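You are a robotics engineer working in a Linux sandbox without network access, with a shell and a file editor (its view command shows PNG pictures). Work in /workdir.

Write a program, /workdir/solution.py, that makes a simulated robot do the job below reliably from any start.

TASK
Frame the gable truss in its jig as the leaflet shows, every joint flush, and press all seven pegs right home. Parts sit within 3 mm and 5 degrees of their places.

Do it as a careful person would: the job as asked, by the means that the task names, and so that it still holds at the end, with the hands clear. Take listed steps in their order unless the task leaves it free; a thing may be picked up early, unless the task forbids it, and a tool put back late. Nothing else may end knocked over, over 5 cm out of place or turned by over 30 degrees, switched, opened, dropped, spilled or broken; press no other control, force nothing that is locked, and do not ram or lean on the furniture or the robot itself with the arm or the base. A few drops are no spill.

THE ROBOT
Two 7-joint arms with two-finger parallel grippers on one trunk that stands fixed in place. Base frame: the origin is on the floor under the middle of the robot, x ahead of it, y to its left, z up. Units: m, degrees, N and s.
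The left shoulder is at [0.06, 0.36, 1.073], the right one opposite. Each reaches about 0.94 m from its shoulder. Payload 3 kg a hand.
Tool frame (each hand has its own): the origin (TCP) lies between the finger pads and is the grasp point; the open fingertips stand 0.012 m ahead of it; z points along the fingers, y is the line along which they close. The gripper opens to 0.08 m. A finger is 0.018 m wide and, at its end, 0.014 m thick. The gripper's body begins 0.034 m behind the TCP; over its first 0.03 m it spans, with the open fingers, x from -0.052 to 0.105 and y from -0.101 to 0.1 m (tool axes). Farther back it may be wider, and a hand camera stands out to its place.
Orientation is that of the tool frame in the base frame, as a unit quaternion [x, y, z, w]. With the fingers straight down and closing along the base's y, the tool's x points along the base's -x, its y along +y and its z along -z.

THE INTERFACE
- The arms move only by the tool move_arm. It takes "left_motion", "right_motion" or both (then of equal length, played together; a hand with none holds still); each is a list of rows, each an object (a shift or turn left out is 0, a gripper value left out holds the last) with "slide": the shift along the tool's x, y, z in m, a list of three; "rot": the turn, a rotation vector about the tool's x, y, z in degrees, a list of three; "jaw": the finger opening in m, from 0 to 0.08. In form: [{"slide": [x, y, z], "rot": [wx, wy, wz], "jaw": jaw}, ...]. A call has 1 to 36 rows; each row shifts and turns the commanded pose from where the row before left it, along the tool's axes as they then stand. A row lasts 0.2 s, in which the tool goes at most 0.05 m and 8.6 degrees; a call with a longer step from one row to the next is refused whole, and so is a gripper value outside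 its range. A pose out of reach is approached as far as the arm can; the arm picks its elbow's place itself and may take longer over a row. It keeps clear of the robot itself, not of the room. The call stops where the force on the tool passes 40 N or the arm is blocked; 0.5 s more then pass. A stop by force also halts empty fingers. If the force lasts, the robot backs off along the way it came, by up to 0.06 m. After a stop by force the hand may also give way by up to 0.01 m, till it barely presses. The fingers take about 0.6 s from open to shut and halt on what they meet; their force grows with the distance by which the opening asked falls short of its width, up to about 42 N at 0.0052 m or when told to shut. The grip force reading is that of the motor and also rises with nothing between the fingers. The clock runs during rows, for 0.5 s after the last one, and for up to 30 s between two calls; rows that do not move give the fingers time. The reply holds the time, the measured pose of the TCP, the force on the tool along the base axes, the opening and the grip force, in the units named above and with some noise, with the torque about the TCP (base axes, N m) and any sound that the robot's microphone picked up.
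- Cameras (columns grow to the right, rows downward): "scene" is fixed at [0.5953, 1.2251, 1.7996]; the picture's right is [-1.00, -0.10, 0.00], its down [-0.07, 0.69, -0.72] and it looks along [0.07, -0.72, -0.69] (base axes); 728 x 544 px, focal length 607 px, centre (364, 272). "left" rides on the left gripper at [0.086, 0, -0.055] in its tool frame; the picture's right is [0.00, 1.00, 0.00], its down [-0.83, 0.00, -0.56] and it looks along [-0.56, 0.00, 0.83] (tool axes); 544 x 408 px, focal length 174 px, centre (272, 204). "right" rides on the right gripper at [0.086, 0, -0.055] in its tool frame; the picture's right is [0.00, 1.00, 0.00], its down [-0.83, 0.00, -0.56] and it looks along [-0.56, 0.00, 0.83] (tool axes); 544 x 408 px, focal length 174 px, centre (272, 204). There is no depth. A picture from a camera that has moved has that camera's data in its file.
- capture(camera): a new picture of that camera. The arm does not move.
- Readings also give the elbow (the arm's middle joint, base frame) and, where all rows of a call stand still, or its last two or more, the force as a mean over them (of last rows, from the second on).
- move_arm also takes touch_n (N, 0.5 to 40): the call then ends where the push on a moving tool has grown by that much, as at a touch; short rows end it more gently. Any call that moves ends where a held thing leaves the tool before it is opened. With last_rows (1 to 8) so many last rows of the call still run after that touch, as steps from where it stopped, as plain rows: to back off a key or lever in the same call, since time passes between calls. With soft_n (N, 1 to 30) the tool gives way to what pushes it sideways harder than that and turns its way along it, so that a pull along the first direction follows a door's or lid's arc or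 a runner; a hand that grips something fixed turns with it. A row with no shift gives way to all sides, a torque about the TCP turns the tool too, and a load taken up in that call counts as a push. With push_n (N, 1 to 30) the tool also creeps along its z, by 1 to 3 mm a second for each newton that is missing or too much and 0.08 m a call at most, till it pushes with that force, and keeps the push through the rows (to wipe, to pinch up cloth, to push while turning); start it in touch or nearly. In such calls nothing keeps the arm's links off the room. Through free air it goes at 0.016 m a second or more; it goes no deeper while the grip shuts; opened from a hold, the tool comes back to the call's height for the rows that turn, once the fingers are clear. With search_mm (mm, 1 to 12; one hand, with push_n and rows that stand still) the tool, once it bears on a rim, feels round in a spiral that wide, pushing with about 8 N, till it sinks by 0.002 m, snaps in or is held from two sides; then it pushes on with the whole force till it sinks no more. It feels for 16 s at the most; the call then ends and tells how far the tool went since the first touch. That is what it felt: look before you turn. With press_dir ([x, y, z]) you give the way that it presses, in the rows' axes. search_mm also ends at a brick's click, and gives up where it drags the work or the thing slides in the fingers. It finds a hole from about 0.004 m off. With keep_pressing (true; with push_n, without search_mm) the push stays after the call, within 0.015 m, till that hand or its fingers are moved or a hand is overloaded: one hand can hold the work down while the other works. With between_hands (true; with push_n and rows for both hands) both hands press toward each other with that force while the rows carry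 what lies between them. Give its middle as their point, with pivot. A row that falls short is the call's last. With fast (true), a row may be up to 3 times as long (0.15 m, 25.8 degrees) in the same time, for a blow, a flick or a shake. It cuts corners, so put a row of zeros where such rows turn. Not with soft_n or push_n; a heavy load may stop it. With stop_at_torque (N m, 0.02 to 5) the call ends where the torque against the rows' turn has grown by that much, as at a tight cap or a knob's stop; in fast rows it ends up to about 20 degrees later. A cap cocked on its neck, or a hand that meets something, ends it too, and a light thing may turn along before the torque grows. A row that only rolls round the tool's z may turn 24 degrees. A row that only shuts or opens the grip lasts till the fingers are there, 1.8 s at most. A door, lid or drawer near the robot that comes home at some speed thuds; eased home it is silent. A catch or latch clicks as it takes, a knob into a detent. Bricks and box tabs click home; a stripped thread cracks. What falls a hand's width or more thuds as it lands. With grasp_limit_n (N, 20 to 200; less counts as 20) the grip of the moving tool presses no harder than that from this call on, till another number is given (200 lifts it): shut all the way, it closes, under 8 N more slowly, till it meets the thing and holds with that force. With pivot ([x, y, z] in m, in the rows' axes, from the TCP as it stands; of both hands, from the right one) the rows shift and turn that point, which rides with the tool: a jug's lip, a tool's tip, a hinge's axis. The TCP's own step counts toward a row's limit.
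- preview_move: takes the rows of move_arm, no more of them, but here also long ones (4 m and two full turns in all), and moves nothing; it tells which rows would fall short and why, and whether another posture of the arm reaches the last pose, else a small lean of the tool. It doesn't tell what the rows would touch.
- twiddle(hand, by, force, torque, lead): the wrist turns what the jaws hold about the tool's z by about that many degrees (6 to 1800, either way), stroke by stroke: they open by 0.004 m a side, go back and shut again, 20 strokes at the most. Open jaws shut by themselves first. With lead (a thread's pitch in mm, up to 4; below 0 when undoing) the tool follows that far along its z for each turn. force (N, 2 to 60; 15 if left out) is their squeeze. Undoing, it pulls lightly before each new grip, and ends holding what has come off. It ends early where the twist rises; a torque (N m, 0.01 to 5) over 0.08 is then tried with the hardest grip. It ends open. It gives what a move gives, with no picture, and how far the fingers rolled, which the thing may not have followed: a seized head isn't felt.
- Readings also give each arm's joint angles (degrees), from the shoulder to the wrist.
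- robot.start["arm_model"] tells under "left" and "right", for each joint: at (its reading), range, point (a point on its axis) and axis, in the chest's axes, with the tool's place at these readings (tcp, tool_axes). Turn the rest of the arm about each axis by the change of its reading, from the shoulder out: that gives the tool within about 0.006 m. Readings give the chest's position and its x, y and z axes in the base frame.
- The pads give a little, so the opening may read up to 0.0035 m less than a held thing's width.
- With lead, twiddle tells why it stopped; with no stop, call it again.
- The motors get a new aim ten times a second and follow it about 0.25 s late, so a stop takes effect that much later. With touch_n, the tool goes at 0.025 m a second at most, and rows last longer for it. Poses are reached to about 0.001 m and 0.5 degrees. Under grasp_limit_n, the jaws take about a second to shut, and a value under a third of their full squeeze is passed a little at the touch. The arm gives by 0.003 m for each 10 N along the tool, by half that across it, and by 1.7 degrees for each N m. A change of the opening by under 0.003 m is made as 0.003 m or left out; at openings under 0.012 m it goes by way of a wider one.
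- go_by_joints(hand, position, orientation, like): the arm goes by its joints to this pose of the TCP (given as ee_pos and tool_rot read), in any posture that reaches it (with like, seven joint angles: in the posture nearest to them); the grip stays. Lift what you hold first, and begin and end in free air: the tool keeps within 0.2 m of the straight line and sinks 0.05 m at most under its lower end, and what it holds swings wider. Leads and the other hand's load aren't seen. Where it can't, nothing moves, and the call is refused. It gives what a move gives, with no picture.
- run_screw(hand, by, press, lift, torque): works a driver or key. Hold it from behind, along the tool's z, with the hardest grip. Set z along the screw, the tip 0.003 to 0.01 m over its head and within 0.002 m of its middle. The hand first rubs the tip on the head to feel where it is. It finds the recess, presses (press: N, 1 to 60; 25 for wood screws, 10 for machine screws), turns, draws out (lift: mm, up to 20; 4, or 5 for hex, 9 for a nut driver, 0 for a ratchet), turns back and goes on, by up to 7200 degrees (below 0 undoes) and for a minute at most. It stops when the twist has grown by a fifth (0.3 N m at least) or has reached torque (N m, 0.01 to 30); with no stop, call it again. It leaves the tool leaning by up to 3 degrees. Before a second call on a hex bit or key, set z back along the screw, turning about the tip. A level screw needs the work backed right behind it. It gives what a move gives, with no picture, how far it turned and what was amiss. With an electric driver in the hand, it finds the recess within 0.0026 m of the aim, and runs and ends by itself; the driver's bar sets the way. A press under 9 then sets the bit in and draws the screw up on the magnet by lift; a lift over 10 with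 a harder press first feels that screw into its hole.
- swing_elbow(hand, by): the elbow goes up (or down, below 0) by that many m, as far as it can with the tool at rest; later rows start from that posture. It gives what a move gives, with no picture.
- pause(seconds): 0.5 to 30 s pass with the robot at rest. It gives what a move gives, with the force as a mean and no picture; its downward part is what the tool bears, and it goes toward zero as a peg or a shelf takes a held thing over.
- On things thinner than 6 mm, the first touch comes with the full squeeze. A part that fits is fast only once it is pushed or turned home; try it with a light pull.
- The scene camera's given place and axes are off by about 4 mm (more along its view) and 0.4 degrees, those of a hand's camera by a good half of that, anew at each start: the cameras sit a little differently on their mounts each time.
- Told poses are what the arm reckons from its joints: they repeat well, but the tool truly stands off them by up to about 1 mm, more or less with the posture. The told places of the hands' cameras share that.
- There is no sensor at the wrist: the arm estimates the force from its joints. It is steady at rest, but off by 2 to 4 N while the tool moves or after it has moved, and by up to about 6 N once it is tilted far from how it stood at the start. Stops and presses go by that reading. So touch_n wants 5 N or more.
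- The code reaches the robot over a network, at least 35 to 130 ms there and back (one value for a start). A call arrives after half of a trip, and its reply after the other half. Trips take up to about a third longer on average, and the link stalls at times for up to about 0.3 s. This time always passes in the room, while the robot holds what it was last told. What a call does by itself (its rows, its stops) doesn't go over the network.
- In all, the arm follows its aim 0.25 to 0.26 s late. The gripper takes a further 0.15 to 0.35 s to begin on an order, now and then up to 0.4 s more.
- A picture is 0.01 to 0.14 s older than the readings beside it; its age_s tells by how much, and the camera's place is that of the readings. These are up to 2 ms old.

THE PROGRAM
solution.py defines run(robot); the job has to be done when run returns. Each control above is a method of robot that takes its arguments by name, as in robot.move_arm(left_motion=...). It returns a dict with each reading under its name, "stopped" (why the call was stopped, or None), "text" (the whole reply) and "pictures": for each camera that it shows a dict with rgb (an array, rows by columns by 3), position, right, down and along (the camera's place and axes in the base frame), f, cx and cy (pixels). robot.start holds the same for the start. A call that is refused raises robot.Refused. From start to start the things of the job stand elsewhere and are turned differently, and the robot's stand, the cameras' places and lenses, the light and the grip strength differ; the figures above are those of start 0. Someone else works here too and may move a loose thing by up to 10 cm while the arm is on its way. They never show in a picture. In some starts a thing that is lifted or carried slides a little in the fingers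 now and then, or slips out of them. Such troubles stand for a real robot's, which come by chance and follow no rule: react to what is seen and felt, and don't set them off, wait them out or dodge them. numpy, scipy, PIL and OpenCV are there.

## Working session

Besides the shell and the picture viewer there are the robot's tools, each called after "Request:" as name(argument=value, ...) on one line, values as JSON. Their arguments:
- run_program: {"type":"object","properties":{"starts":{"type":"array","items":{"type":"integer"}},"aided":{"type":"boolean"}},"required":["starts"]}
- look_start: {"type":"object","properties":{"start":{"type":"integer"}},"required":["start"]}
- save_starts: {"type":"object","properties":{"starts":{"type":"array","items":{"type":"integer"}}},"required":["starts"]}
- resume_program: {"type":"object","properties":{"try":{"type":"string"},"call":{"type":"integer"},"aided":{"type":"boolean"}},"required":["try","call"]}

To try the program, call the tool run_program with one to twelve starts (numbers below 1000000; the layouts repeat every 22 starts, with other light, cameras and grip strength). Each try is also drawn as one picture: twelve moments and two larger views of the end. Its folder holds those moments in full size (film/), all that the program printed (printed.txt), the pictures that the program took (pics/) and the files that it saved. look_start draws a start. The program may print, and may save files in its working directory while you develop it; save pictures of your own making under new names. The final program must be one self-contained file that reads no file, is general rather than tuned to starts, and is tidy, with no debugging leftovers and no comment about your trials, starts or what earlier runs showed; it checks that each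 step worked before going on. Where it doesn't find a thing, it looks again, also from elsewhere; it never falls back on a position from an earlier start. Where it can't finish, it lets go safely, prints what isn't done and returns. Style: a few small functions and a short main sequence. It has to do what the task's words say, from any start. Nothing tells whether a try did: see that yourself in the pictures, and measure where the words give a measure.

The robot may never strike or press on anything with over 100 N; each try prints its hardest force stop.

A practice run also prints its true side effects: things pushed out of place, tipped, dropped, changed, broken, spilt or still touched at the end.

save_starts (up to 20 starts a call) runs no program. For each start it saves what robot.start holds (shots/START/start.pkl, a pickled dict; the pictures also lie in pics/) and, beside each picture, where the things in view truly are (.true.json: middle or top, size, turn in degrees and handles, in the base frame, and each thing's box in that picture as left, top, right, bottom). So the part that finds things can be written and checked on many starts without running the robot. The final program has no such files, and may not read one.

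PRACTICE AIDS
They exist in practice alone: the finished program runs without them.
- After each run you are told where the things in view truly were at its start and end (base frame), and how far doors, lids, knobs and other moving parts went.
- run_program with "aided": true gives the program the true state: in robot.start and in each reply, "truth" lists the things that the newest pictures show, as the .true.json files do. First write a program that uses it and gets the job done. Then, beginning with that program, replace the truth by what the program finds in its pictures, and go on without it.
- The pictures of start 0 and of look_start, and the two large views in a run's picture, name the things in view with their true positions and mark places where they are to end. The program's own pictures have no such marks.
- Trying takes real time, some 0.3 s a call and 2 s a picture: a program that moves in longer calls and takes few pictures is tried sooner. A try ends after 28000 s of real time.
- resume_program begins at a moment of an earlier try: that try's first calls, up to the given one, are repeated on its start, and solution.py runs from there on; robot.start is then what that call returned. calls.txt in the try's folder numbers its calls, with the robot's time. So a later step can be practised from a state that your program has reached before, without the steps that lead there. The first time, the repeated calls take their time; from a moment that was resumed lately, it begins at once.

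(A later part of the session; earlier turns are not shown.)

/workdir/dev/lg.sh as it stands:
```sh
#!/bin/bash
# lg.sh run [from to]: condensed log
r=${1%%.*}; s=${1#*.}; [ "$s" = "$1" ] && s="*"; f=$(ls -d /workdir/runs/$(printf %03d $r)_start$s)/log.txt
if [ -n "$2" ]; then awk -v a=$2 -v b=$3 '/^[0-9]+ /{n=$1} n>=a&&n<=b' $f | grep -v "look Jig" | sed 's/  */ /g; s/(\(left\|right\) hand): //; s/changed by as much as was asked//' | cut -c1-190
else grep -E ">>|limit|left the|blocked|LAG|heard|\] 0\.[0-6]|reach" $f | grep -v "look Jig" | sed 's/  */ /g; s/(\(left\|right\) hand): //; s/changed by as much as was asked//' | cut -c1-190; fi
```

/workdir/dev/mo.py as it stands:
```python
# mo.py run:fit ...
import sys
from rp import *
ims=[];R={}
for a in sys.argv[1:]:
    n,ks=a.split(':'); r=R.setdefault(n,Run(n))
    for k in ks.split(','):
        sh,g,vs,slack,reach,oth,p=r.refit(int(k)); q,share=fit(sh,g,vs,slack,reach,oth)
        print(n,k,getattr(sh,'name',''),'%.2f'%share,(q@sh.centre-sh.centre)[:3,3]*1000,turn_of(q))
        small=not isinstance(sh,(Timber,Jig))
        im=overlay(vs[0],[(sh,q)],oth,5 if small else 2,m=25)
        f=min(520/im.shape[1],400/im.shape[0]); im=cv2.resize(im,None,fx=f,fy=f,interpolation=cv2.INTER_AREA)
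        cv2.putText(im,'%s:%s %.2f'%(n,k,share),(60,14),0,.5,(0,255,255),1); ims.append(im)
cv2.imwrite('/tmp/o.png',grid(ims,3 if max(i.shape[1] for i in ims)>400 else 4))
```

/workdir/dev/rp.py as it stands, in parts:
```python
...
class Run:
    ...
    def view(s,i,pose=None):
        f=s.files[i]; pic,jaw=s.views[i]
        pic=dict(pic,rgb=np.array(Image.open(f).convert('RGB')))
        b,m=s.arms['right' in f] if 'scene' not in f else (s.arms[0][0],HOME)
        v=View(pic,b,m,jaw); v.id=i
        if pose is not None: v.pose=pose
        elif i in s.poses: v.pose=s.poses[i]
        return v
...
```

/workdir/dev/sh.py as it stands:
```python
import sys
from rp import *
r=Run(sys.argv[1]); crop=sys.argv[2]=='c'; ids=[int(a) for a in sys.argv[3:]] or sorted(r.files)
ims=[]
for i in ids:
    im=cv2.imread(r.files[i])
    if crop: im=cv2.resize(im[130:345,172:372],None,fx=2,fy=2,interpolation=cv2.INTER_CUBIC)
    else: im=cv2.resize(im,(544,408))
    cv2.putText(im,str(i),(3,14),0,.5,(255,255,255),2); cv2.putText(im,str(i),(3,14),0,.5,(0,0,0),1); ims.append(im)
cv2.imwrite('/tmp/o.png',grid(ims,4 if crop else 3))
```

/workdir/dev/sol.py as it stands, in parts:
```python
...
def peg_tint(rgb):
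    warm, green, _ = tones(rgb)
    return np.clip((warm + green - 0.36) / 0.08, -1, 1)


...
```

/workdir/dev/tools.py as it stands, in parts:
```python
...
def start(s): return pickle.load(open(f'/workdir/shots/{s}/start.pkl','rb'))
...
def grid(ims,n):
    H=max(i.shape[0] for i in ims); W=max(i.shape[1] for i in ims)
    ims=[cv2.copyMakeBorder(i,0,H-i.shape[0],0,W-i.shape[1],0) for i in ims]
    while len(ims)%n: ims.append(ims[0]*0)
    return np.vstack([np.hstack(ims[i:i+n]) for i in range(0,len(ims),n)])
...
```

View /tmp/o.png

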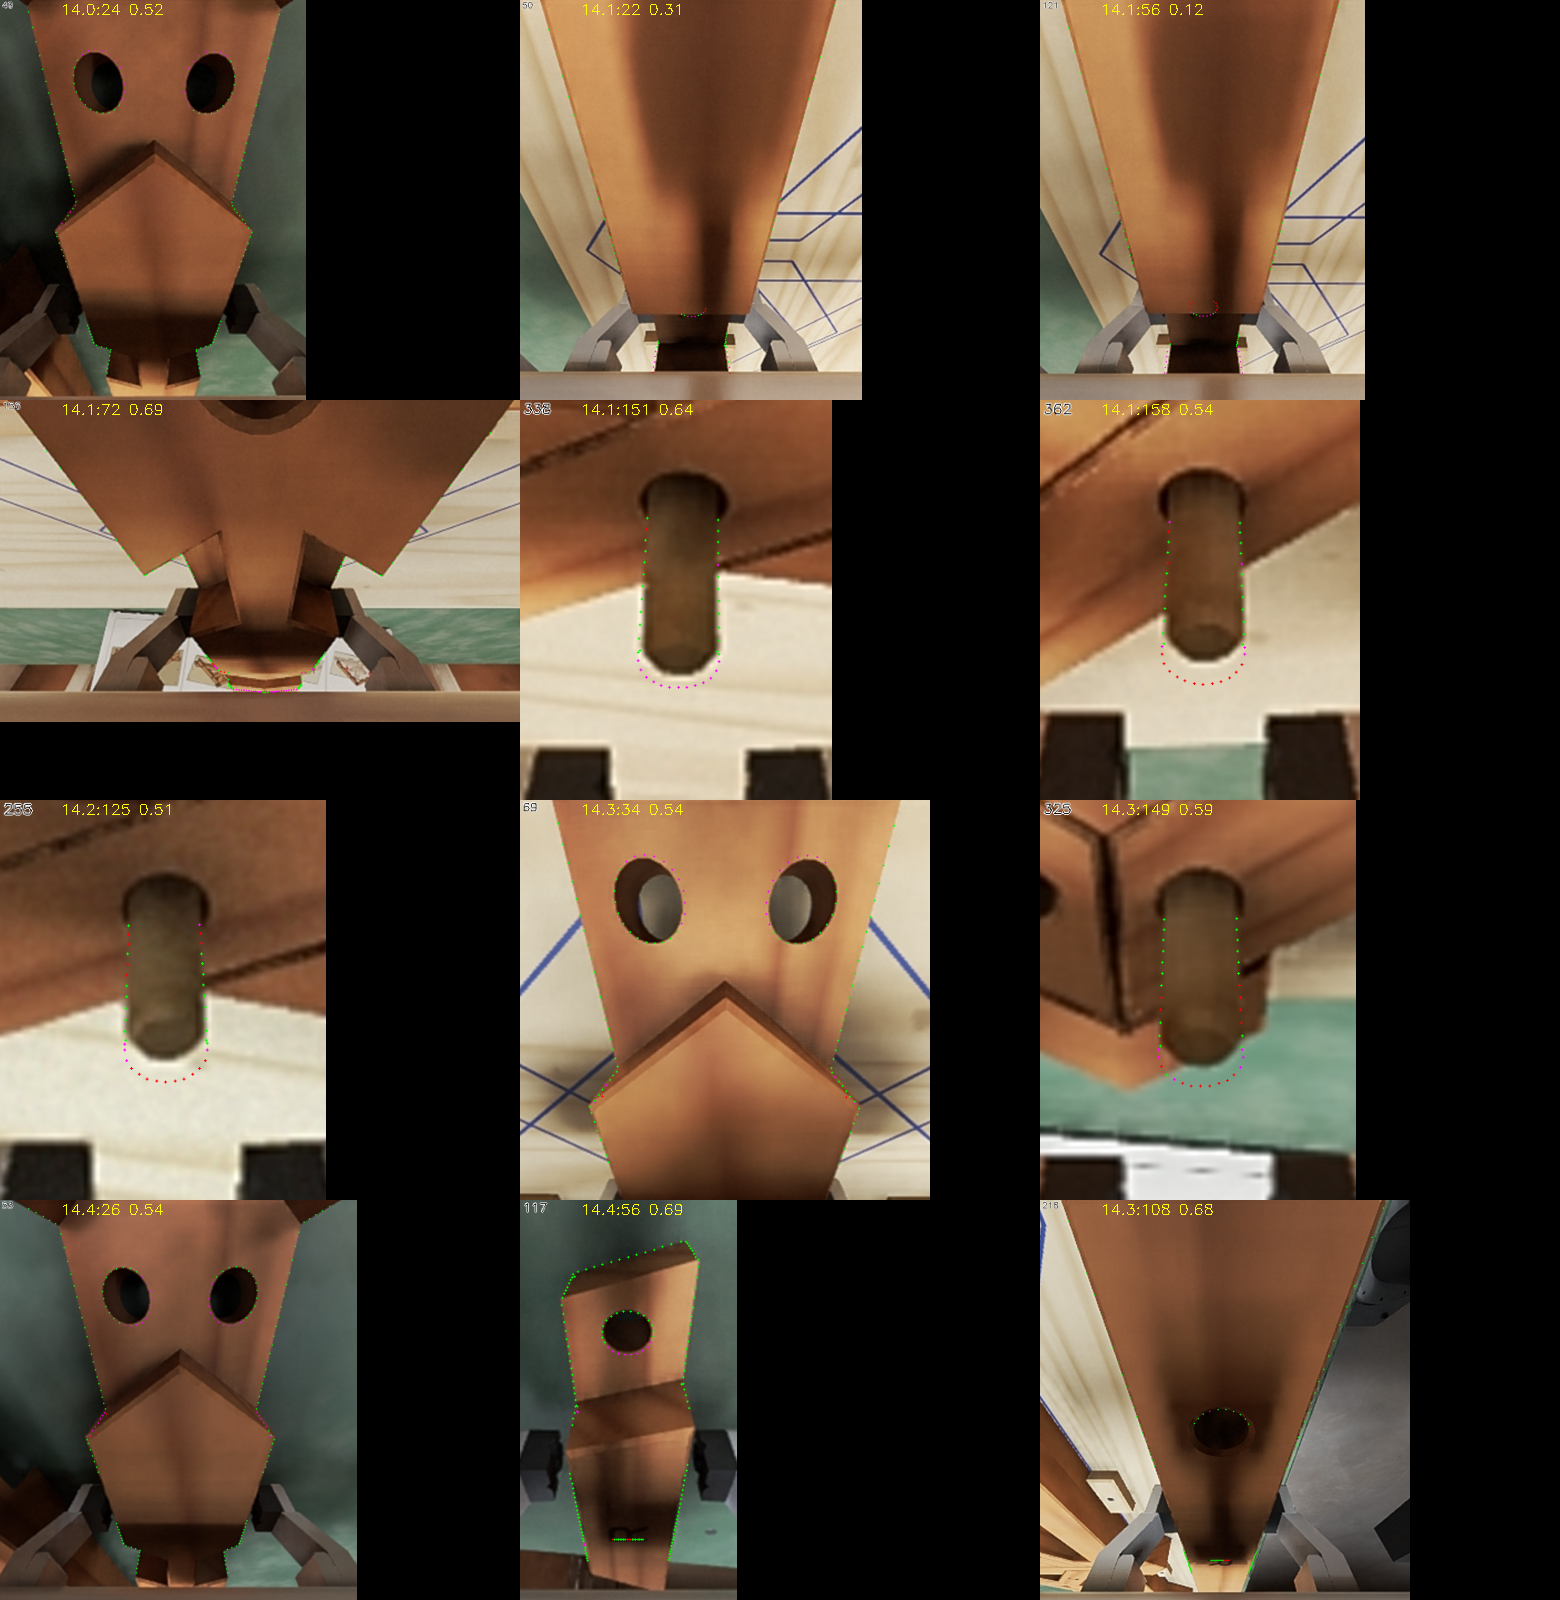

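```bash
cd /workdir/dev; grep -n "left the tool\|thud" ../runs/014*/log.txt | sed 's/  */ /g' | cut -c1-200; ./lg.sh 14.1 46 60;  ./lg.sh 14.1 131 142; echo; ./lg.sh 14.3 | grep -v " press \|find_timber\|fit#" | cut -c1-150;
```

```text
../runs/014_start2/log.txt:688:535 l drive_peg [-12.7 259.1 178.2] w18.4 F [1.5, 0.5, 0.3] ['heard: thud']
../runs/014_start5/log.txt:120:103 l travel [ -34. -353.8 94.7] w0.0 F [-1.1, 0.0, -1.2] STOP row 9 (left hand): the held thing left the tool 
46 l travel [ 0. -0. 65.8] w38.0 F [-0.3, -0.4, -4.0] 
 fit#20 refit tie beam [47] 0.91 d [ 5.2 -0.1 -0.9] [-0.06 0.58 0.02] at [ 0.1 5.1 48.9] [-0.51 0.1 0.03]
48 l lower_timber [ 0.1 -4.8 66.7] w38.0 F [-1.1, -0.9, -3.5] 
49 l lower_timber [ 0.1 -4.6 39.9] w38.0 F [0.1, -0.8, -2.4] {'touch_n': 8} 
 fit#22 refit tie beam [50] 0.31 d [0.1 0.3 0.1] [-0.04 0.03 -0.07] at [-0.1 0.5 22.9] [-0.14 0.14 0.04]
51 l lower_timber [-0.2 -4.9 40. ] w38.0 F [0.2, -1.1, -2.5] 
52 l lower_timber [ 0.3 -3.9 22. ] w38.0 F [-0.2, 0.1, -1.9] {'touch_n': 12} STOP row 12  
53 l lower_timber [-0.8 -5.6 40.1] w38.0 F [-0.9, 0.3, -2.2] 
 fit#24 refit tie beam [54] 0.24 d [ 1.6 0.2 -0.1] [-0.03 0.86 -0.02] at [-0.5 1.1 22.9] [-0.56 -0.09 0. ]
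55 l lower_timber [-0.6 -5.8 39.8] w38.0 F [-1.0, 0.4, -2.2] 
56 l lower_timber [-0.5 -6. 22.2] w38.0 F [-2.0, -1.0, -2.0] {'touch_n': 12} STOP row 12  
57 l lower_timber [-0.7 -5.1 39.7] w38.0 F [-0.7, -0.8, -2.2] 
 fit#26 refit tie beam [58] 0.41 d [2.6 0.4 0.2] [-0.01 1.07 -0.12] at [-0.8 2.8 23. ] [-0.77 -0.07 -0.01]
59 l lower_timber [-0.9 -4.8 39.7] w38.0 F [-0.8, -0.9, -2.2] 
60 l lower_timber [-0.2 -4. 21.9] w38.0 F [0.3, -0.3, -2.7] {'touch_n': 12} STOP row 12  
131 l lower_timber [ 0. -1.2 22.2] w38.0 F [-4.6, 0.6, -1.3] {'touch_n': 12} STOP row 12  
132 l lower_timber [-1. -2.1 40.7] w38.0 F [-3.5, 0.9, -2.4] 
 fit#62 refit tie beam [133] 0.24 d [ 3.4 0.1 -0.3] [ 0.02 0.77 -0.15] at [-0.6 3.2 22.8] [-0.67 0.01 -0.04]
134 l lower_timber [-0.7 -2.3 40.7] w38.0 F [-3.5, 1.0, -2.5] 
135 l lower_timber [-0.4 -1.9 22.4] w38.0 F [-1.3, -1.9, -0.5] {'touch_n': 12} STOP row 11 passed its limit at 40 N 
136 l lower_timber [-0.4 -1.9 41. ] w38.0 F [-1.5, -1.0, -1.4] 
 fit#64 refit tie beam [137] 0.99 d [-1.8 0.3 -0.2] [ 0.04 0.83 -0.08] at [-0.6 -1.5 23. ] [-0.72 0.03 0.02]
138 l lower_timber [-0.3 -0.6 41.6] w38.0 F [-1.2, -1.1, -0.6] 
139 l lower_timber [ 0.1 -0.3 17.3] w38.0 F [0.9, -0.8, -1.5] {'touch_n': 12} STOP row 15  
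140 l place_timber [-1. -1. 17.2] w43.9 F [1.1, -1.4, 1.5] 
141 l place_timber [ 0.1 -0.5 97. ] w43.9 F [-0.8, -2.4, 0.9] 
 fit#66 refit tie beam [142] 0.95 d [-0.5 -0.2 0.8] [-0.18 0.34 -0.01] at [ 0.5 -0.4 0.2] [-0.17 -0.23 0.01]
>> place_timber ('tie beam', array([0.8, 1.3]))
>> plan_carry ('king post', 'left', '[0. 0. 0.] [ 0. 168. 0.]', '[0. 0. 0.] [0. 0. 0.]', True)

>> plan_carry ('tie beam', 'left', '[0. 0. 0.] [-180. 0. 0.]', '[0. 0. 0.] [0. 0. 0.]', True)
>> place_timber ('tie beam', array([0.9, 1. ]))
>> plan_carry ('king post', 'left', '[114. 0. -0.] [172. -0. -0.]', '[ 19.4 508.4 -15.9] [ -0.3 -0.09 147.33]', False)
>> plan_carry ('king post', 'left', '[0. 0. 0.] [-180. 0. 0.]', '[0. 0. 0.] [0. 0. 0.]', True)
>> place_timber ('king post', array([0.7, 0.5]))
>> plan_carry ('left strut', 'left', '[0. 0. 0.] [ -0. 180. -0.]', '[0. 0. 0.] [0. 0. 0.]', True)
>> place_timber ('left strut', array([1.2, 1.1]))
>> plan_carry ('right strut', 'left', '[ 0. -0. 0.] [-180. 0. 0.]', '[-173. 306. -12.] [ 0. 0. -36.87]', True)
>> plan_carry ('right strut', 'left', '[ 0. -0. 0.] [ 0. 180. 0.]', '[0. 0. 0.] [0. 0. 0.]', True)
>> place_timber ('right strut', array([0.7, 1.2]))
>> plan_carry ('left rafter', 'left', '[-15. 0. -0.] [ 0. 168. 0.]', '[0. 0. 0.] [0. 0. 0.]', True)
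>> plan_carry ('left rafter', 'left', '[0. 0. 0.] [ 0. 180. 0.]', '[0. 0. 0.] [0. 0. 0.]', True)
>> place_timber ('left rafter', array([0.9, 1.6]))
>> plan_carry ('right rafter', 'right', '[15. 0. -0.] [-179.75 0. 9.42]', '[ 16. -288. -12.] [ -0. -0. -143.13]', True)
>> plan_carry ('right rafter', 'left', '[0. 0. 0.] [ -0. 180. -0.]', '[0. 0. 0.] [0. 0. 0.]', True)
>> place_timber ('right rafter', array([1.6, 1.6]))
>> find_standing_pegs ([250, 252], [array([ -50.4, -570. , -4.2]), array([ -50.2, -527.5, -4.3])])
>> plan_peg ('left', 'lean 6', '[ -50.4 -570. -4.2] [ 0. 0. -47.44]', '[ 0. 260. 17.] [ 0. 0. 23.19]')
>> press_peg True
>> plan_peg ('left', 'lean 0', '[ -50.2 -527.5 -4.3] [ 0. 0. -45.25]', '[118.1 102.5 17. ] [0. 0. 7.5]')
>> press_peg True
>> find_standing_pegs ([304, 306], [])
>> find_standing_pegs ([308, 310], [array([ -8. , -528.9, -4.5]), array([ -8.2, -570.9, -5.4])])
>> plan_peg ('left', 'lean 12', '[ -8.2 -570.9 -5.4] [ 0. 0. -45.3]', '[184.1 14.5 17. ] [0. 0. 0.33]')
>> press_peg True
>> plan_peg ('left', 'lean 6', '[ -8. -528.9 -4.5] [ 0. 0. -43.14]', '[ 0. 0. 17.] [ 0. 0. -1.]')
>> press_peg True
>> find_standing_pegs ([363, 365], [])
>> find_standing_pegs ([367, 369], [])
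>> find_standing_pegs ([371, 375], [])
>> find_standing_pegs ([379, 382], [array([ 32.4, -521.8, -3.7])])
>> plan_peg ('left', 'lean 12', '[ 32.4 -521.8 -3.7] [ 0. 0. -40.83]', '[184.1 -14.5 17. ] [ 0. 0. -1.84]')
>> press_peg True
>> find_standing_pegs ([410, 412], [])
>> find_standing_pegs ([414, 416], [])
>> find_standing_pegs ([418, 422], [])
>> find_standing_pegs ([426, 429], [])
>> find_standing_pegs ([432, 435], [array([ -97. , -564.5, -3.7]), array([ -96.5, -524.4, -4. ])])
>> plan_peg ('left', 'lean 0', '[ -97. -564.5 -3.7] [ 0. 0. -49.77]', '[ 118.1 -102.5 17. ] [ 0. 0. -9.12]')
>> press_peg True
>> plan_peg ('left', 'lean 0', '[ -96.5 -524.4 -4. ] [ 0. 0. -47.68]', '[ 0. -260. 17.] [ 0. 0. -24.85]')
>> press_peg True
```

```bash
cd /workdir/dev; ./lg.sh 14.4 | grep -v " press \|find_timber\|fit#" | cut -c1-130 | head -40;  ./lg.sh 14.4 262 280; ./lg.sh 14.4 160 200
```

```text
>> plan_carry ('tie beam', 'left', '[0. 0. 0.] [-180. 0. 0.]', '[0. 0. 0.] [0. 0. 0.]', True)
>> place_timber ('tie beam', array([1.2, 1.6]))
>> plan_carry ('king post', 'left', '[0. 0. 0.] [-180. 0. 0.]', '[0. 0. 0.] [0. 0. 0.]', True)
>> plan_carry ('king post', 'left', '[0. 0. 0.] [-180. 0. 0.]', '[0. 0. 0.] [0. 0. 0.]', True)
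>> place_timber ('king post', array([0.6, 0.7]))
>> plan_carry ('left strut', 'left', '[0. 0. 0.] [ -0. 180. -0.]', '[0. 0. 0.] [0. 0. 0.]', True)
>> place_timber ('left strut', array([0.5, 1.5]))
>> plan_carry ('right strut', 'right', '[ 0. -0. 0.] [-180. 0. 0.]', '[-173. 106. -12.] [ 0. 0. -36.87]', True)
>> plan_carry ('right strut', 'left', '[ 0. -0. 0.] [ 0. 180. 0.]', '[0. 0. 0.] [0. 0. 0.]', True)
>> place_timber ('right strut', array([0.9, 1.1]))
>> plan_carry ('left rafter', 'left', '[-15. 0. -0.] [ 0. 168. 0.]', '[0. 0. 0.] [0. 0. 0.]', True)
>> place_timber ('left rafter', array([1.5, 0.3]))
>> plan_carry ('right rafter', 'right', '[0. 0. 0.] [ -0. 180. -0.]', '[0. 0. 0.] [0. 0. 0.]', True)
>> place_timber ('right rafter', array([2.5, 1.5]))
>> find_standing_pegs ([221, 223], [array([ 128.4, -591.5, -5.2])])
>> plan_peg ('right', 'lean 0', '[ 128.4 -591.5 -5.2] [ 0. 0. -2.58]', '[ 0. -260. 17.] [ 0. 0. 27.12]')
>> plan_peg ('left', 'lean 0', '[ -1.6 -261.8 16.9] [ 0. 0. -35.98]', '[ 0. 260. 17.] [0. 0. 9.7]')
>> press_peg True
>> find_standing_pegs ([264, 266], [])
>> find_standing_pegs ([268, 270], [])
>> find_standing_pegs ([273, 277], [])
>> find_standing_pegs ([280, 282], [])
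>> find_standing_pegs ([284, 286], [])
>> find_standing_pegs ([288, 292], [])
>> find_standing_pegs ([295, 297], [])
>> find_standing_pegs ([299, 301], [array([ -1.1, -550.9, -4.1])])
>> plan_peg ('right', 'lean 0', '[ -1.1 -550.9 -4.1] [0. 0. 0.83]', '[ 0. -260. 17.] [ 0. 0. 27.12]')
>> plan_peg ('left', 'lean 0', '[ -1.6 -262.7 16.8] [ 0. 0. -36.03]', '[118.1 102.5 17. ] [ 0. 0. -4.71]')
>> press_peg True
>> find_standing_pegs ([342, 344], [])
>> find_standing_pegs ([346, 348], [])
>> find_standing_pegs ([351, 355], [])
>> find_standing_pegs ([358, 360], [])
>> find_standing_pegs ([362, 364], [])
>> find_standing_pegs ([366, 370], [])
>> find_standing_pegs ([373, 375], [array([ 184.3, -773. , -3.8])])
>> plan_peg ('right', 'lean 6', '[ 184.3 -773. -3.8] [ 0. 0. -15.53]', '[ 0. -260. 17.] [ 0. 0. 27.12]')
>> find_standing_pegs ([382, 386], [array([ 211.3, -716.5, -3.8])])
>> plan_peg ('right', 'lean 12', '[ 211.3 -716.5 -3.8] [ 0. 0. -11.17]', '[ 0. -260. 17.] [ 0. 0. 27.12]')
>> find_standing_pegs ([393, 395], [])
262 l travel [-163.9 340.3 239.7] w79.5 F [1.3, -0.2, 0.0] 
263 r travel [ 90.5 -500.5 129.6] w80.1 F [-0.9, -1.7, 0.2] 
265 r travel [ 90.2 -621.4 130.4] w80.1 F [0.2, -1.0, 1.0] 
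>> find_standing_pegs ([264, 266], [])
267 r travel [ -59.7 -499. 129.4] w80.1 F [-1.0, -1.3, 1.0] 
269 r travel [ -60.6 -620.6 129.8] w80.1 F [-1.7, 0.8, -0.3] 
>> find_standing_pegs ([268, 270], [])
271 r travel [ 100. -506.9 129.9] w80.1 F [0.1, -1.8, 0.8] 
272 r travel [ 141. -507.3 130. ] w80.1 F [-0.4, -0.7, 1.1] 
274 r travel [ 100.6 -507.6 129.5] w80.1 F [-1.0, 0.7, 0.7] 
275 r travel [ 100.1 -613.3 131.4] w80.1 F [0.0, -0.4, 1.7] 
276 r travel [ 140.2 -612. 129.2] w80.1 F [-0.1, -1.2, 0.7] 
>> find_standing_pegs ([273, 277], [])
278 r travel [ 99.4 -612.5 129.9] w80.1 F [0.2, -0.6, 1.8] 
279 r travel [ 90.7 -339.2 129.4] w80.1 F [0.0, -1.6, 0.4] 
160 l close_on [174.7 419.2 16.2] w38.1 F [1.0, 1.8, 1.4] 
161 l lower_timber [174.8 419. 35.8] w38.1 F [-0.8, 1.8, -1.2] 
162 l travel [175.3 418.4 93.7] w38.1 F [0.4, -0.2, -3.1] 
163 l travel [100. 419. 93.2] w38.1 F [0.7, 0.8, -0.5] 
164 l travel [ 63.4 175.7 93.2] w38.1 F [1.0, 0.6, -1.6] 
165 l travel [ 63.1 176. 77.7] w38.1 F [0.9, 2.4, -0.1] 
 fit#78 refit left rafter [166] 0.97 d [ 2.3 -0.1 -1. ] [-0. 0.23 -0.06] at [ 1.3 -1.9 48.7] [ 0.17 0.08 -0.18]
167 l lower_timber [ 61.6 178.1 79.2] w38.1 F [0.3, 0.6, -1.0] 
168 l lower_timber [ 61.4 178. 52. ] w38.1 F [1.1, 0.4, 0.5] {'touch_n': 8} 
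 fit#80 refit left rafter [169] 0.97 d [ 0. 0.2 -0.3] [0.01 0.02 0.02] at [-0. 0.1 22.8] [ 0.09 0.13 -0.17]
170 l lower_timber [ 61.6 178. 52. ] w38.1 F [1.0, 0.4, 0.4] 
171 l lower_timber [ 62.2 177.9 46.5] w38.1 F [0.9, 0.9, 1.4] {'touch_n': 12} STOP row 9  
172 l lower_timber [ 60.4 178.3 52. ] w38.1 F [0.4, -0.1, -1.9] 
 fit#82 refit left rafter [173] 1.00 d [ 0.2 -0. 0.3] [-0.03 -0.19 -0.06] at [-1.1 0.2 23.4] [-0.2 -0.43 -0.15]
174 l lower_timber [ 61.5 177.4 51.2] w38.1 F [-1.2, 0.1, -2.0] 
175 l lower_timber [ 61.4 177.9 40.7] w38.1 F [-0.1, -0.4, -1.0] {'touch_n': 12} STOP row 9  
176 l lower_timber [ 61.2 178.1 51.9] w38.1 F [0.1, -1.1, -3.5] 
 fit#84 refit left rafter [177] 1.00 d [0. 0.2 1.1] [-0.03 -3.54 -0.07] at [-0.2 0.1 24.1] [-2.79 -2.26 -0.18]
178 l lower_timber [ 61.4 178.1 51.9] w38.1 F [0.0, 0.7, -2.4] 
 fit#86 refit left rafter [179] 1.00 d [-0.8 -0.3 0.2] [-0.12 0.02 -0.07] at [-0.9 0.6 23.4] [-0.02 0.16 -0.26]
180 l lower_timber [ 62.1 177.5 51.4] w38.1 F [-0.4, 1.4, -1.9] 
181 l lower_timber [ 62.6 178.2 40.4] w38.1 F [-1.3, 1.4, -0.7] {'touch_n': 12} STOP row 10  
182 l lower_timber [ 62. 176.5 50.9] w38.1 F [0.4, 1.3, -2.5] 
 fit#88 refit left rafter [183] 0.94 d [-1.9 -0.5 1.7] [-0.01 -3.57 -0.08] at [-1.8 0.2 24.2] [-2.79 -2.02 -0.33]
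184 l lower_timber [ 63.1 176.7 51.2] w38.1 F [-0.1, -1.0, -0.4] 
 fit#90 refit left rafter [185] 0.97 d [ 0.3 0.1 -0.2] [ 0.04 -0.09 -0.09] at [ 0.1 -0. 23.1] [ 0.09 -0.1 -0.31]
186 l lower_timber [ 63.6 176.6 51. ] w38.1 F [-0.1, -1.0, -0.5] 
187 l lower_timber [ 63.3 176.9 37.2] w38.1 F [2.1, 0.6, 2.0] {'touch_n': 12} STOP row 11  
188 l lower_timber [ 63.6 176.2 50.3] w38.1 F [-1.3, 3.2, -3.3] 
 fit#92 refit left rafter [189] 1.00 d [ 0. -0. 0.9] [ 0.09 -2.87 0.06] at [ 0.2 -0.3 23.4] [-2.16 -1.88 -0.2 ]
190 l lower_timber [ 63.3 176.5 50.7] w38.1 F [-0.7, 0.4, -1.9] 
 fit#94 refit left rafter [191] 0.97 d [-0.1 0.1 0.1] [ 0.09 -0.04 0.06] at [ 0.1 0. 22.9] [ 0.11 -0.02 -0.08]
192 l lower_timber [ 63.4 176.2 50.6] w38.1 F [-0.7, 0.3, -2.4] 
193 l lower_timber [ 63.4 176.4 28.1] w38.1 F [-0.8, 0.2, 2.5] {'touch_n': 12} STOP row 14  
194 l place_timber [ 63.4 176.5 28.1] w44.0 F [-0.4, 0.7, 2.4] 
195 l place_timber [ 63.3 176.5 107.5] w44.0 F [-1.2, -0.9, -0.3] 
 fit#96 refit left rafter [196] 0.97 d [ 0.6 0.4 -0.5] [0.03 0.09 0.33] at [ 0.9 -0.3 -0.2] [ 0.05 -0.04 0.2 ]
>> place_timber ('left rafter', array([1.5, 0.3]))
>> plan_carry ('right rafter', 'right', '[0. 0. 0.] [ -0. 180. -0.]', '[0. 0. 0.] [0. 0. 0.]', True)
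197 l travel [-163.4 341. 240.1] w80.1 F [1.1, -0.8, -0.2] 
199 r travel [ 100.8 -436. 94.4] w80.1 F [-1.3, -1.7, 3.1] 
200 r travel [ 104.4 -435.5 75.7] w54.0 F [-1.7, -2.7, 2.8] 
 fit#98 refit right rafter [201] 0.97 d [ 0.7 0.1 -0.1] [ 0.07 0.12 -0.08] at [ 31.7 -271.1 -12.5] [ -0.19 -0.33 128.86]
```

```bash
cd /workdir/dev; for a in "14.2 149 215" "14.3 138 205"; do ./lg.sh $a | grep -E "fit#|touch_n.: 12|>>" | cut -c1-140; echo; done; ./lg.sh 14.4 156 159 | grep fit; python3 mo.py 14.4:76,78,88 14.3:70,72 14.2:76
```

```text
 fit#74 refit left rafter [152] 0.90 d [ 2.3 -0.1 -0.5] [ 0.06 -0.05 0.02] at [ 90.6 295.9 -12.3] [-0.61 0.28 52.96]
 fit#76 refit left rafter [159] 0.90 d [ 1.9 0. -0. ] [-0.1 -0.02 -0.27] at [ 1.7 -1.5 49.7] [-0.55 -0.04 0.32]
 fit#78 refit left rafter [162] 0.96 d [-0.2 0.2 0.1] [-0.04 -0.09 0.04] at [-0.6 0.1 23.3] [-0.18 0.1 0.38]
164 l lower_timber [ 62. 178.5 39.9] w38.0 F [-0.1, -0.4, 1.4] {'touch_n': 12} STOP row 10  
 fit#80 refit left rafter [166] 0.95 d [ 0.1 -0. 1.3] [-0. -3.08 0.02] at [ 0.1 -0.4 23.1] [-2.79 -2.06 0.42]
 fit#82 refit left rafter [168] 1.00 d [-0.3 -0.3 -0.1] [-0.01 -0.02 -0.03] at [-0.2 -0.5 24.2] [-0.15 -0.05 0.41]
170 l lower_timber [ 61.4 178.2 39.5] w38.0 F [0.3, -0.9, 1.3] {'touch_n': 12} STOP row 9  
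 fit#84 refit left rafter [172] 0.91 d [-2. 0.2 1.2] [-0.03 -2.58 0.12] at [-0.8 1.3 24.3] [-2.07 -1.78 0.59]
 fit#86 refit left rafter [174] 1.00 d [-0. -0.5 0.7] [ 0.02 -1.2 -0.63] at [ 0. -0.9 23.7] [-0.87 -0.77 0.02]
176 l lower_timber [ 63.6 176.7 36.6] w38.0 F [0.9, 0.6, 0.5] {'touch_n': 12} STOP row 11  
 fit#88 refit left rafter [178] 0.98 d [-0.2 0. 1.2] [ 0.06 -3.76 0.13] at [-0.4 0.4 22.2] [-3.44 -2.5 0.2 ]
 fit#90 refit left rafter [180] 0.95 d [ 0.2 0.4 -0.7] [0.03 0.01 0.19] at [ 0.8 -1.4 24.2] [-0.05 -0.07 0.72]
182 l lower_timber [ 63.5 177.6 36.7] w38.0 F [1.1, -0.3, 1.8] {'touch_n': 12} STOP row 11  
 fit#92 refit left rafter [184] 0.96 d [-0.1 -0.2 1. ] [ 0.05 -2.71 0.01] at [-0.8 -0.3 22.1] [-2.29 -1.95 0.21]
 fit#94 refit left rafter [186] 1.00 d [ 0.1 -0.2 -0.4] [ 0.04 -0.56 -0.07] at [ 0.4 -0.3 24.8] [-0.46 -0.62 0.51]
188 l lower_timber [ 63.8 176.5 36.4] w38.0 F [-0.4, 0.4, 0.2] {'touch_n': 12} STOP row 11  
>> find_timber ('left rafter', [193, 195], 0.3, '[116.5 120. 21.3] [ -0.43 0.46 -176.82]')
>> find_timber ('left rafter', [193, 195], 0.87, '[ 72.5 163.8 36.5] [-1.4 -1.2 1.18]')
>> plan_carry ('left rafter', 'left', '[0. 0. 0.] [ 0. 180. 0.]', '[0. 0. 0.] [0. 0. 0.]', True)
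 fit#98 refit left rafter [197] 0.99 d [-0.2 0.3 1. ] [ 0.05 -0.86 -0.59] at [0.6 0.2 9.5] [-2.04 -1.78 0.59]
 fit#100 refit left rafter [200] 0.94 d [ 0.1 -0.2 0.4] [ 0.03 0.22 -0.01] at [0.5 0. 9.9] [-1.85 -1.67 0.58]
 fit#102 refit left rafter [205] 1.00 d [-0.3 0.1 0.1] [-0.06 0.32 -0.4 ] at [-0.3 0.5 50.3] [ 0.2 0.2 -0.13]
 fit#104 refit left rafter [208] 0.98 d [-0.1 0.2 -0. ] [-0.02 0.33 0.19] at [ 0.1 0.3 22.6] [-0.06 0.16 0.53]
210 l lower_timber [ 71.7 163.4 27.7] w38.0 F [0.9, 0.8, -0.8] {'touch_n': 12} STOP row 13  
 fit#106 refit left rafter [213] 1.00 d [-0.7 -0.2 0.2] [-0.09 0.21 -0.01] at [-0.7 -0.1 0.1] [0.16 0.3 0.42]
>> place_timber ('left rafter', array([2.3, 1.3]))
>> plan_carry ('right rafter', 'right', '[0. 0. 0.] [ -0. 174. -0.]', '[0. 0. 0.] [0. 0. 0.]', True)

 fit#70 refit left rafter [141] 0.93 d [ 2.1 0.2 -0.8] [-0. -0.08 -0.02] at [ 53.4 253.1 -10.6] [-0.26 -0.18 51.79]
 fit#72 refit left rafter [148] 0.78 d [ 3. 0.1 -1.8] [-0.01 -0.26 0.05] at [ 2.6 -1.8 48.3] [-0.23 0.17 0.22]
 fit#74 refit left rafter [151] 1.00 d [-0.5 0.1 0.1] [-0.03 0. -0.08] at [-0.4 0.8 22.8] [-0.21 0.05 0.25]
153 l lower_timber [ 62.3 177.9 47.7] w38.0 F [0.3, -2.4, -2.0] {'touch_n': 12} STOP row 8  
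 fit#76 refit left rafter [155] 1.00 d [-0.4 0.1 0.3] [ 0.01 -0.2 0.1 ] at [-1.3 1.1 22.5] [ 0.02 -0.15 0.03]
157 l lower_timber [ 61.9 177.9 42.1] w38.0 F [1.0, -1.9, -1.6] {'touch_n': 12} STOP row 9  
 fit#78 refit left rafter [159] 0.97 d [-0.3 -0.3 1. ] [ 0.01 -3.13 -0.04] at [-0.6 -0.1 22.9] [-2.47 -2.05 -0.17]
 fit#80 refit left rafter [161] 1.00 d [-0.1 0. 0. ] [-0.07 -0.04 -0.07] at [-0.6 -0.3 23.5] [-0.18 0.13 -0.26]
163 l lower_timber [ 62.2 178. 40.7] w38.0 F [-1.6, -0.3, -2.1] {'touch_n': 12} STOP row 10  
 fit#82 refit left rafter [165] 0.90 d [0.4 0.1 0.8] [ 0.03 -2.82 0.14] at [ 0.1 -0.6 23.9] [-2.06 -1.62 0.05]
 fit#84 refit left rafter [167] 0.90 d [ 0. -0.1 -0.2] [ 0.01 -0.2 -0.01] at [-0. -0.2 23.8] [ 0.1 -0.22 0. ]
169 l lower_timber [ 62. 177.3 41.7] w38.0 F [-0.2, 0.4, -1.5] {'touch_n': 12} STOP row 10  
 fit#86 refit left rafter [171] 0.78 d [0.4 0.1 0.1] [-0.03 -2.14 0.22] at [-0. 0.1 22.8] [-1.83 -1.38 0.36]
 fit#88 refit left rafter [173] 0.90 d [-0.9 0. 0.8] [-0.02 -0.76 -0.3 ] at [-1.2 0.9 23.8] [-0.63 -0.55 -0.4 ]
175 l lower_timber [ 62.2 177.6 41.7] w38.0 F [-0.1, 0.0, -0.7] {'touch_n': 12} STOP row 10  
 fit#90 refit left rafter [177] 0.79 d [-0.1 -0. 0.6] [ 0.06 -2.54 0.21] at [-0.3 -0.4 22.4] [-1.97 -1.55 0.17]
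>> find_timber ('left rafter', [182, 184], 0.83, '[ 71.5 162.4 24.7] [0.19 0.34 0.49]')
>> find_timber ('left rafter', [182, 184], 0.97, '[ 70.7 161.8 26.8] [0.08 0.1 0.3 ]')
>> plan_carry ('left rafter', 'left', '[0. 0. 0.] [ 0. 180. 0.]', '[0. 0. 0.] [0. 0. 0.]', True)
 fit#94 refit left rafter [187] 0.97 d [1. 2.6 1. ] [-0.06 -0.17 -0.09] at [ 1.4 -1.5 -0.2] [-0.1 0.04 0.21]
 fit#96 refit left rafter [190] 1.00 d [-0.2 -0.4 0.2] [ 0.02 0.29 -0.02] at [ 1. -1.6 0. ] [0.15 0.21 0.2 ]
 fit#98 refit left rafter [195] 0.94 d [-1.1 0.1 0.5] [-0.03 -0.34 0. ] at [-0.8 0.7 50.1] [ 0.02 -0.1 0.05]
 fit#100 refit left rafter [198] 1.00 d [ 0.2 -0. -0.3] [0.03 0.41 0.13] at [-0.3 0.3 22.5] [0.31 0.28 0.28]
200 l lower_timber [ 72.4 163.9 27.7] w38.0 F [0.4, 0.4, -1.9] {'touch_n': 12} STOP row 16  
 fit#102 refit left rafter [203] 0.99 d [-0.5 -0.4 0.9] [-0.14 -0.37 -0.1 ] at [-0.3 0.4 0.8] [0.09 0.22 0.18]
>> place_timber ('left rafter', array([0.9, 1.6]))
>> plan_carry ('right rafter', 'right', '[15. 0. -0.] [-179.75 0. 9.42]', '[ 16. -288. -12.] [ -0. -0. -143.13]', True)

 fit#76 refit left rafter [159] 0.96 d [ 1.9 0.2 -0.9] [ 0. -0.05 0.04] at [119.7 255.2 -12.6] [-0.3 0.12 51.4 ]
14.4 76 left rafter 0.96 [119.7 255.2 -12.6] [-0.3  0.1 51.4]
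14.4 78 left rafter 0.97 [ 1.3 -1.9 48.7] [ 0.2  0.1 -0.2]
14.4 88 left rafter 0.94 [-1.8  0.2 24.2] [-2.8 -2.  -0.3]
14.3 70 left rafter 0.93 [ 53.4 253.1 -10.6] [-0.3 -0.2 51.8]
14.3 72 left rafter 0.78 [ 2.6 -1.8 48.3] [-0.2  0.2  0.2]
14.2 76 left rafter 0.90 [ 1.7 -1.5 49.7] [-0.5 -0.   0.3]
```

View /tmp/o.png

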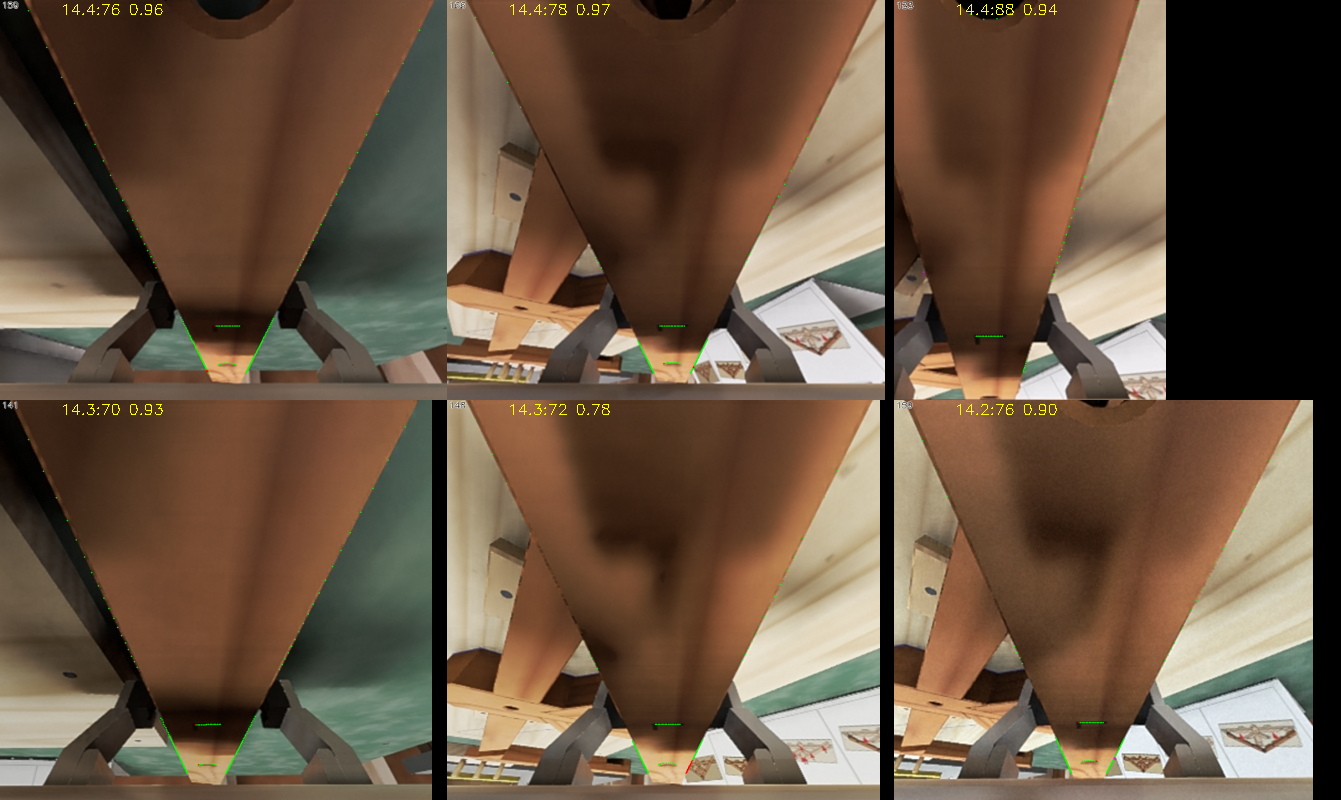

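```bash
cd /workdir/dev; cat > t12.py <<'E'
from rp import *
ims=[];im2=[]
for n,i in (('13',202),('14.1',319),('14.2',237),('14.3',250),('14.4',221),('14.0',3),('14.5',3),('14.5',108)):
    r=Run(n); v=r.view(i); a=np.uint8(v.rgb[:,:,::-1]); t=peg_tint(cv2.GaussianBlur(v.rgb,(0,0),.7))
    ims+=[a[40:340,72:472],cv2.cvtColor(np.uint8(t*127+128),cv2.COLOR_GRAY2BGR)[40:340,72:472]]
cv2.imwrite('/tmp/o.png',grid(ims,4))
E
python3 t12.py
```

```text
(no output)
```

View /tmp/o.png

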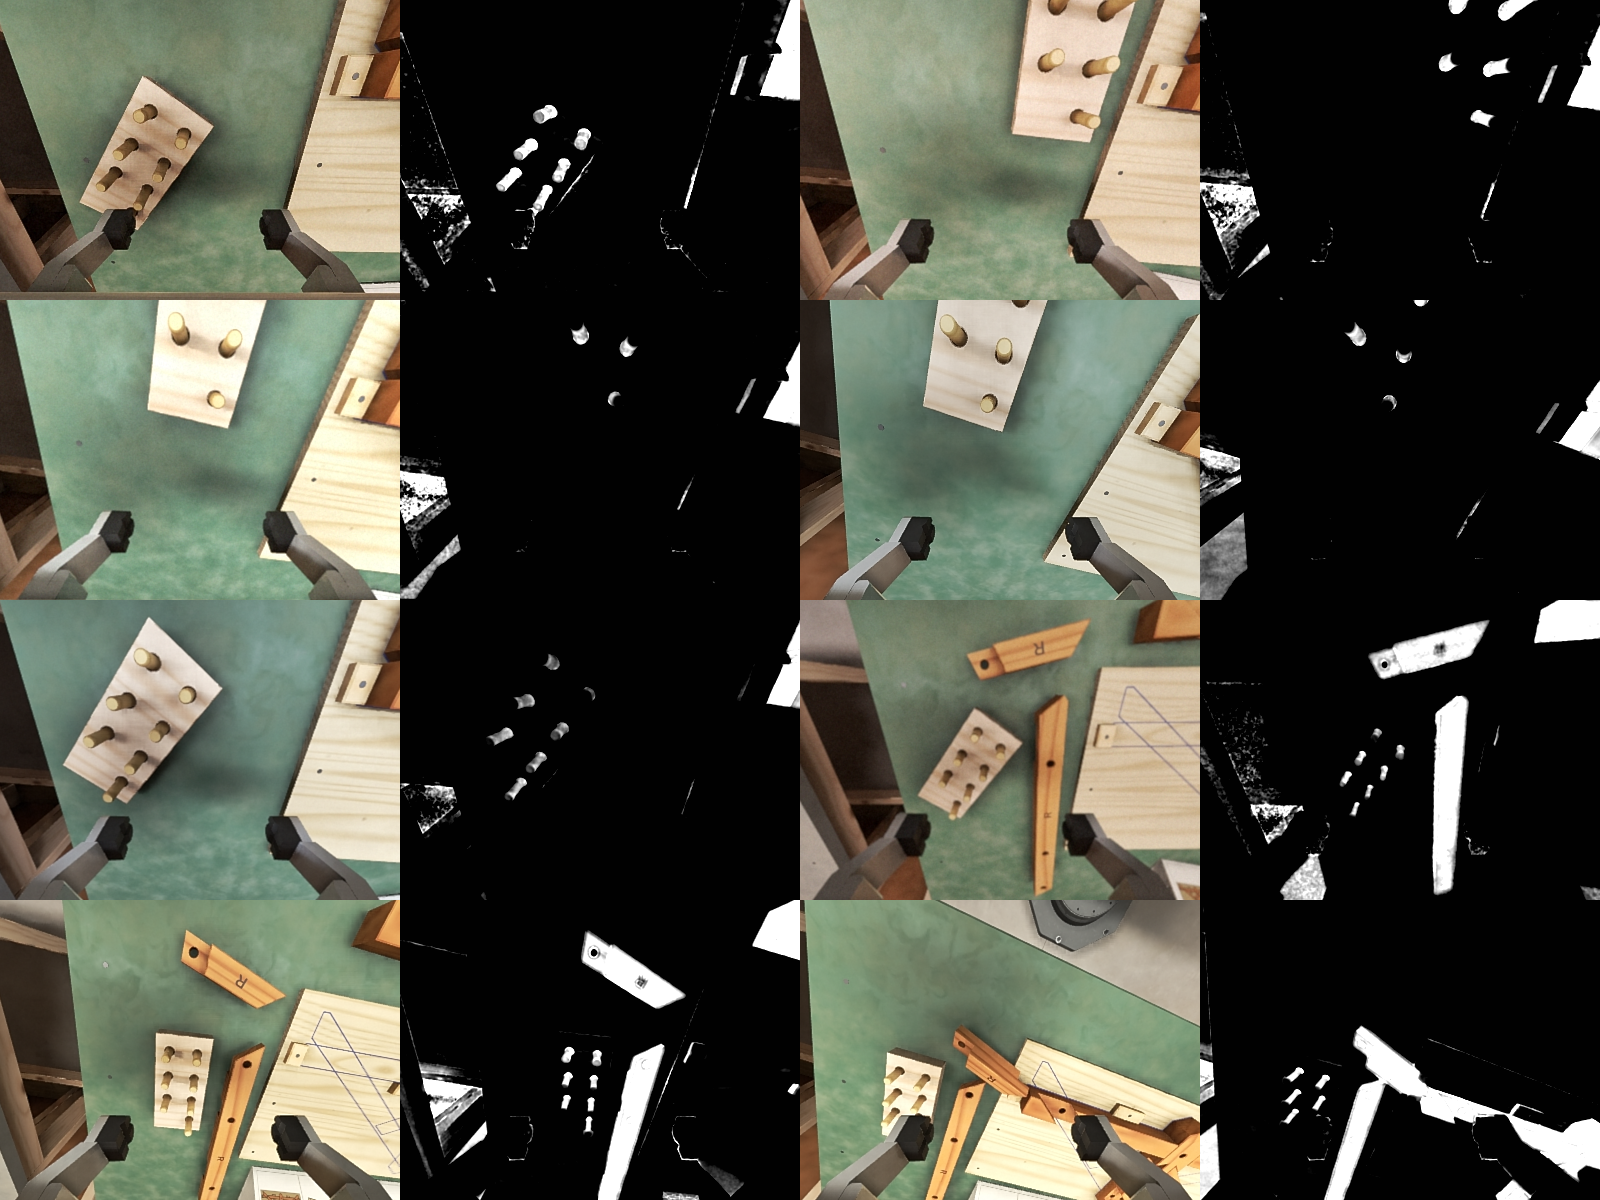

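```bash
cd /workdir/dev; ./lg.sh 14.1 196 246 | grep "touch_n"; python3 sh.py 14.1 f 187 241 244 194 196 321; grep -n "^189\b" ../runs/014_start1/calls.txt | cut -c1-400; python3 - <<'E'
from tools import *
s=start(0); print(s['arm_model']['left']['range'],s['arm_model']['right']['range'])
import json; 
for t in json.load(open('/workdir/shots/0/pics/000_scene.true.json'))[:30] if isinstance(json.load(open('/workdir/shots/0/pics/000_scene.true.json')),list) else [json.load(open('/workdir/shots/0/pics/000_scene.true.json'))]: print(str(t)[:250])
E
```

```text
202 l grasp_timber [-157.6 -460.6 20.5] w47.8 F [-0.9, -1.4, 2.0] {'touch_n': 10} STOP row 10  
216 l grasp_timber [-157.2 -460.5 20.4] w48.1 F [-0.9, -0.1, -0.1] {'touch_n': 10} STOP row 9  
230 l grasp_timber [-156.4 -460. 30.9] w48.1 F [1.5, -2.1, -0.7] {'touch_n': 10} STOP row 7  
243 l grasp_timber [-156.5 -460.4 19.6] w48.1 F [-1.7, 1.1, 6.8] {'touch_n': 10} LAG [ 1.3 -0.9 3.9] [46.4, 61.2, 13.2, 69.7, -15.8, 49.9, -27.8] 
189:189 314.5 s move_arm
[[-164.0, 164.0], [-99.0, 99.0], [-164.0, 164.0], [6.0, 174.0], [-164.0, 164.0], [-33.0, 179.0], [-209.0, 119.0]] [[-164.0, 164.0], [-99.0, 99.0], [-164.0, 164.0], [6.0, 174.0], [-164.0, 164.0], [-33.0, 179.0], [-209.0, 119.0]]
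{'time_s': 0.0, 'things': [{'name': 'tie beam', 'centre': [0.536, 0.153, 0.759], 'size': [0.67, 0.038, 0.038], 'yaw': -87.0, 'tilt': 0, 'foot_top_z': [0.74, 0.778], 'box': [419, 190, 444, 396]}, {'name': 'king post', 'centre': [0.744, 0.661, 0.759], 
```

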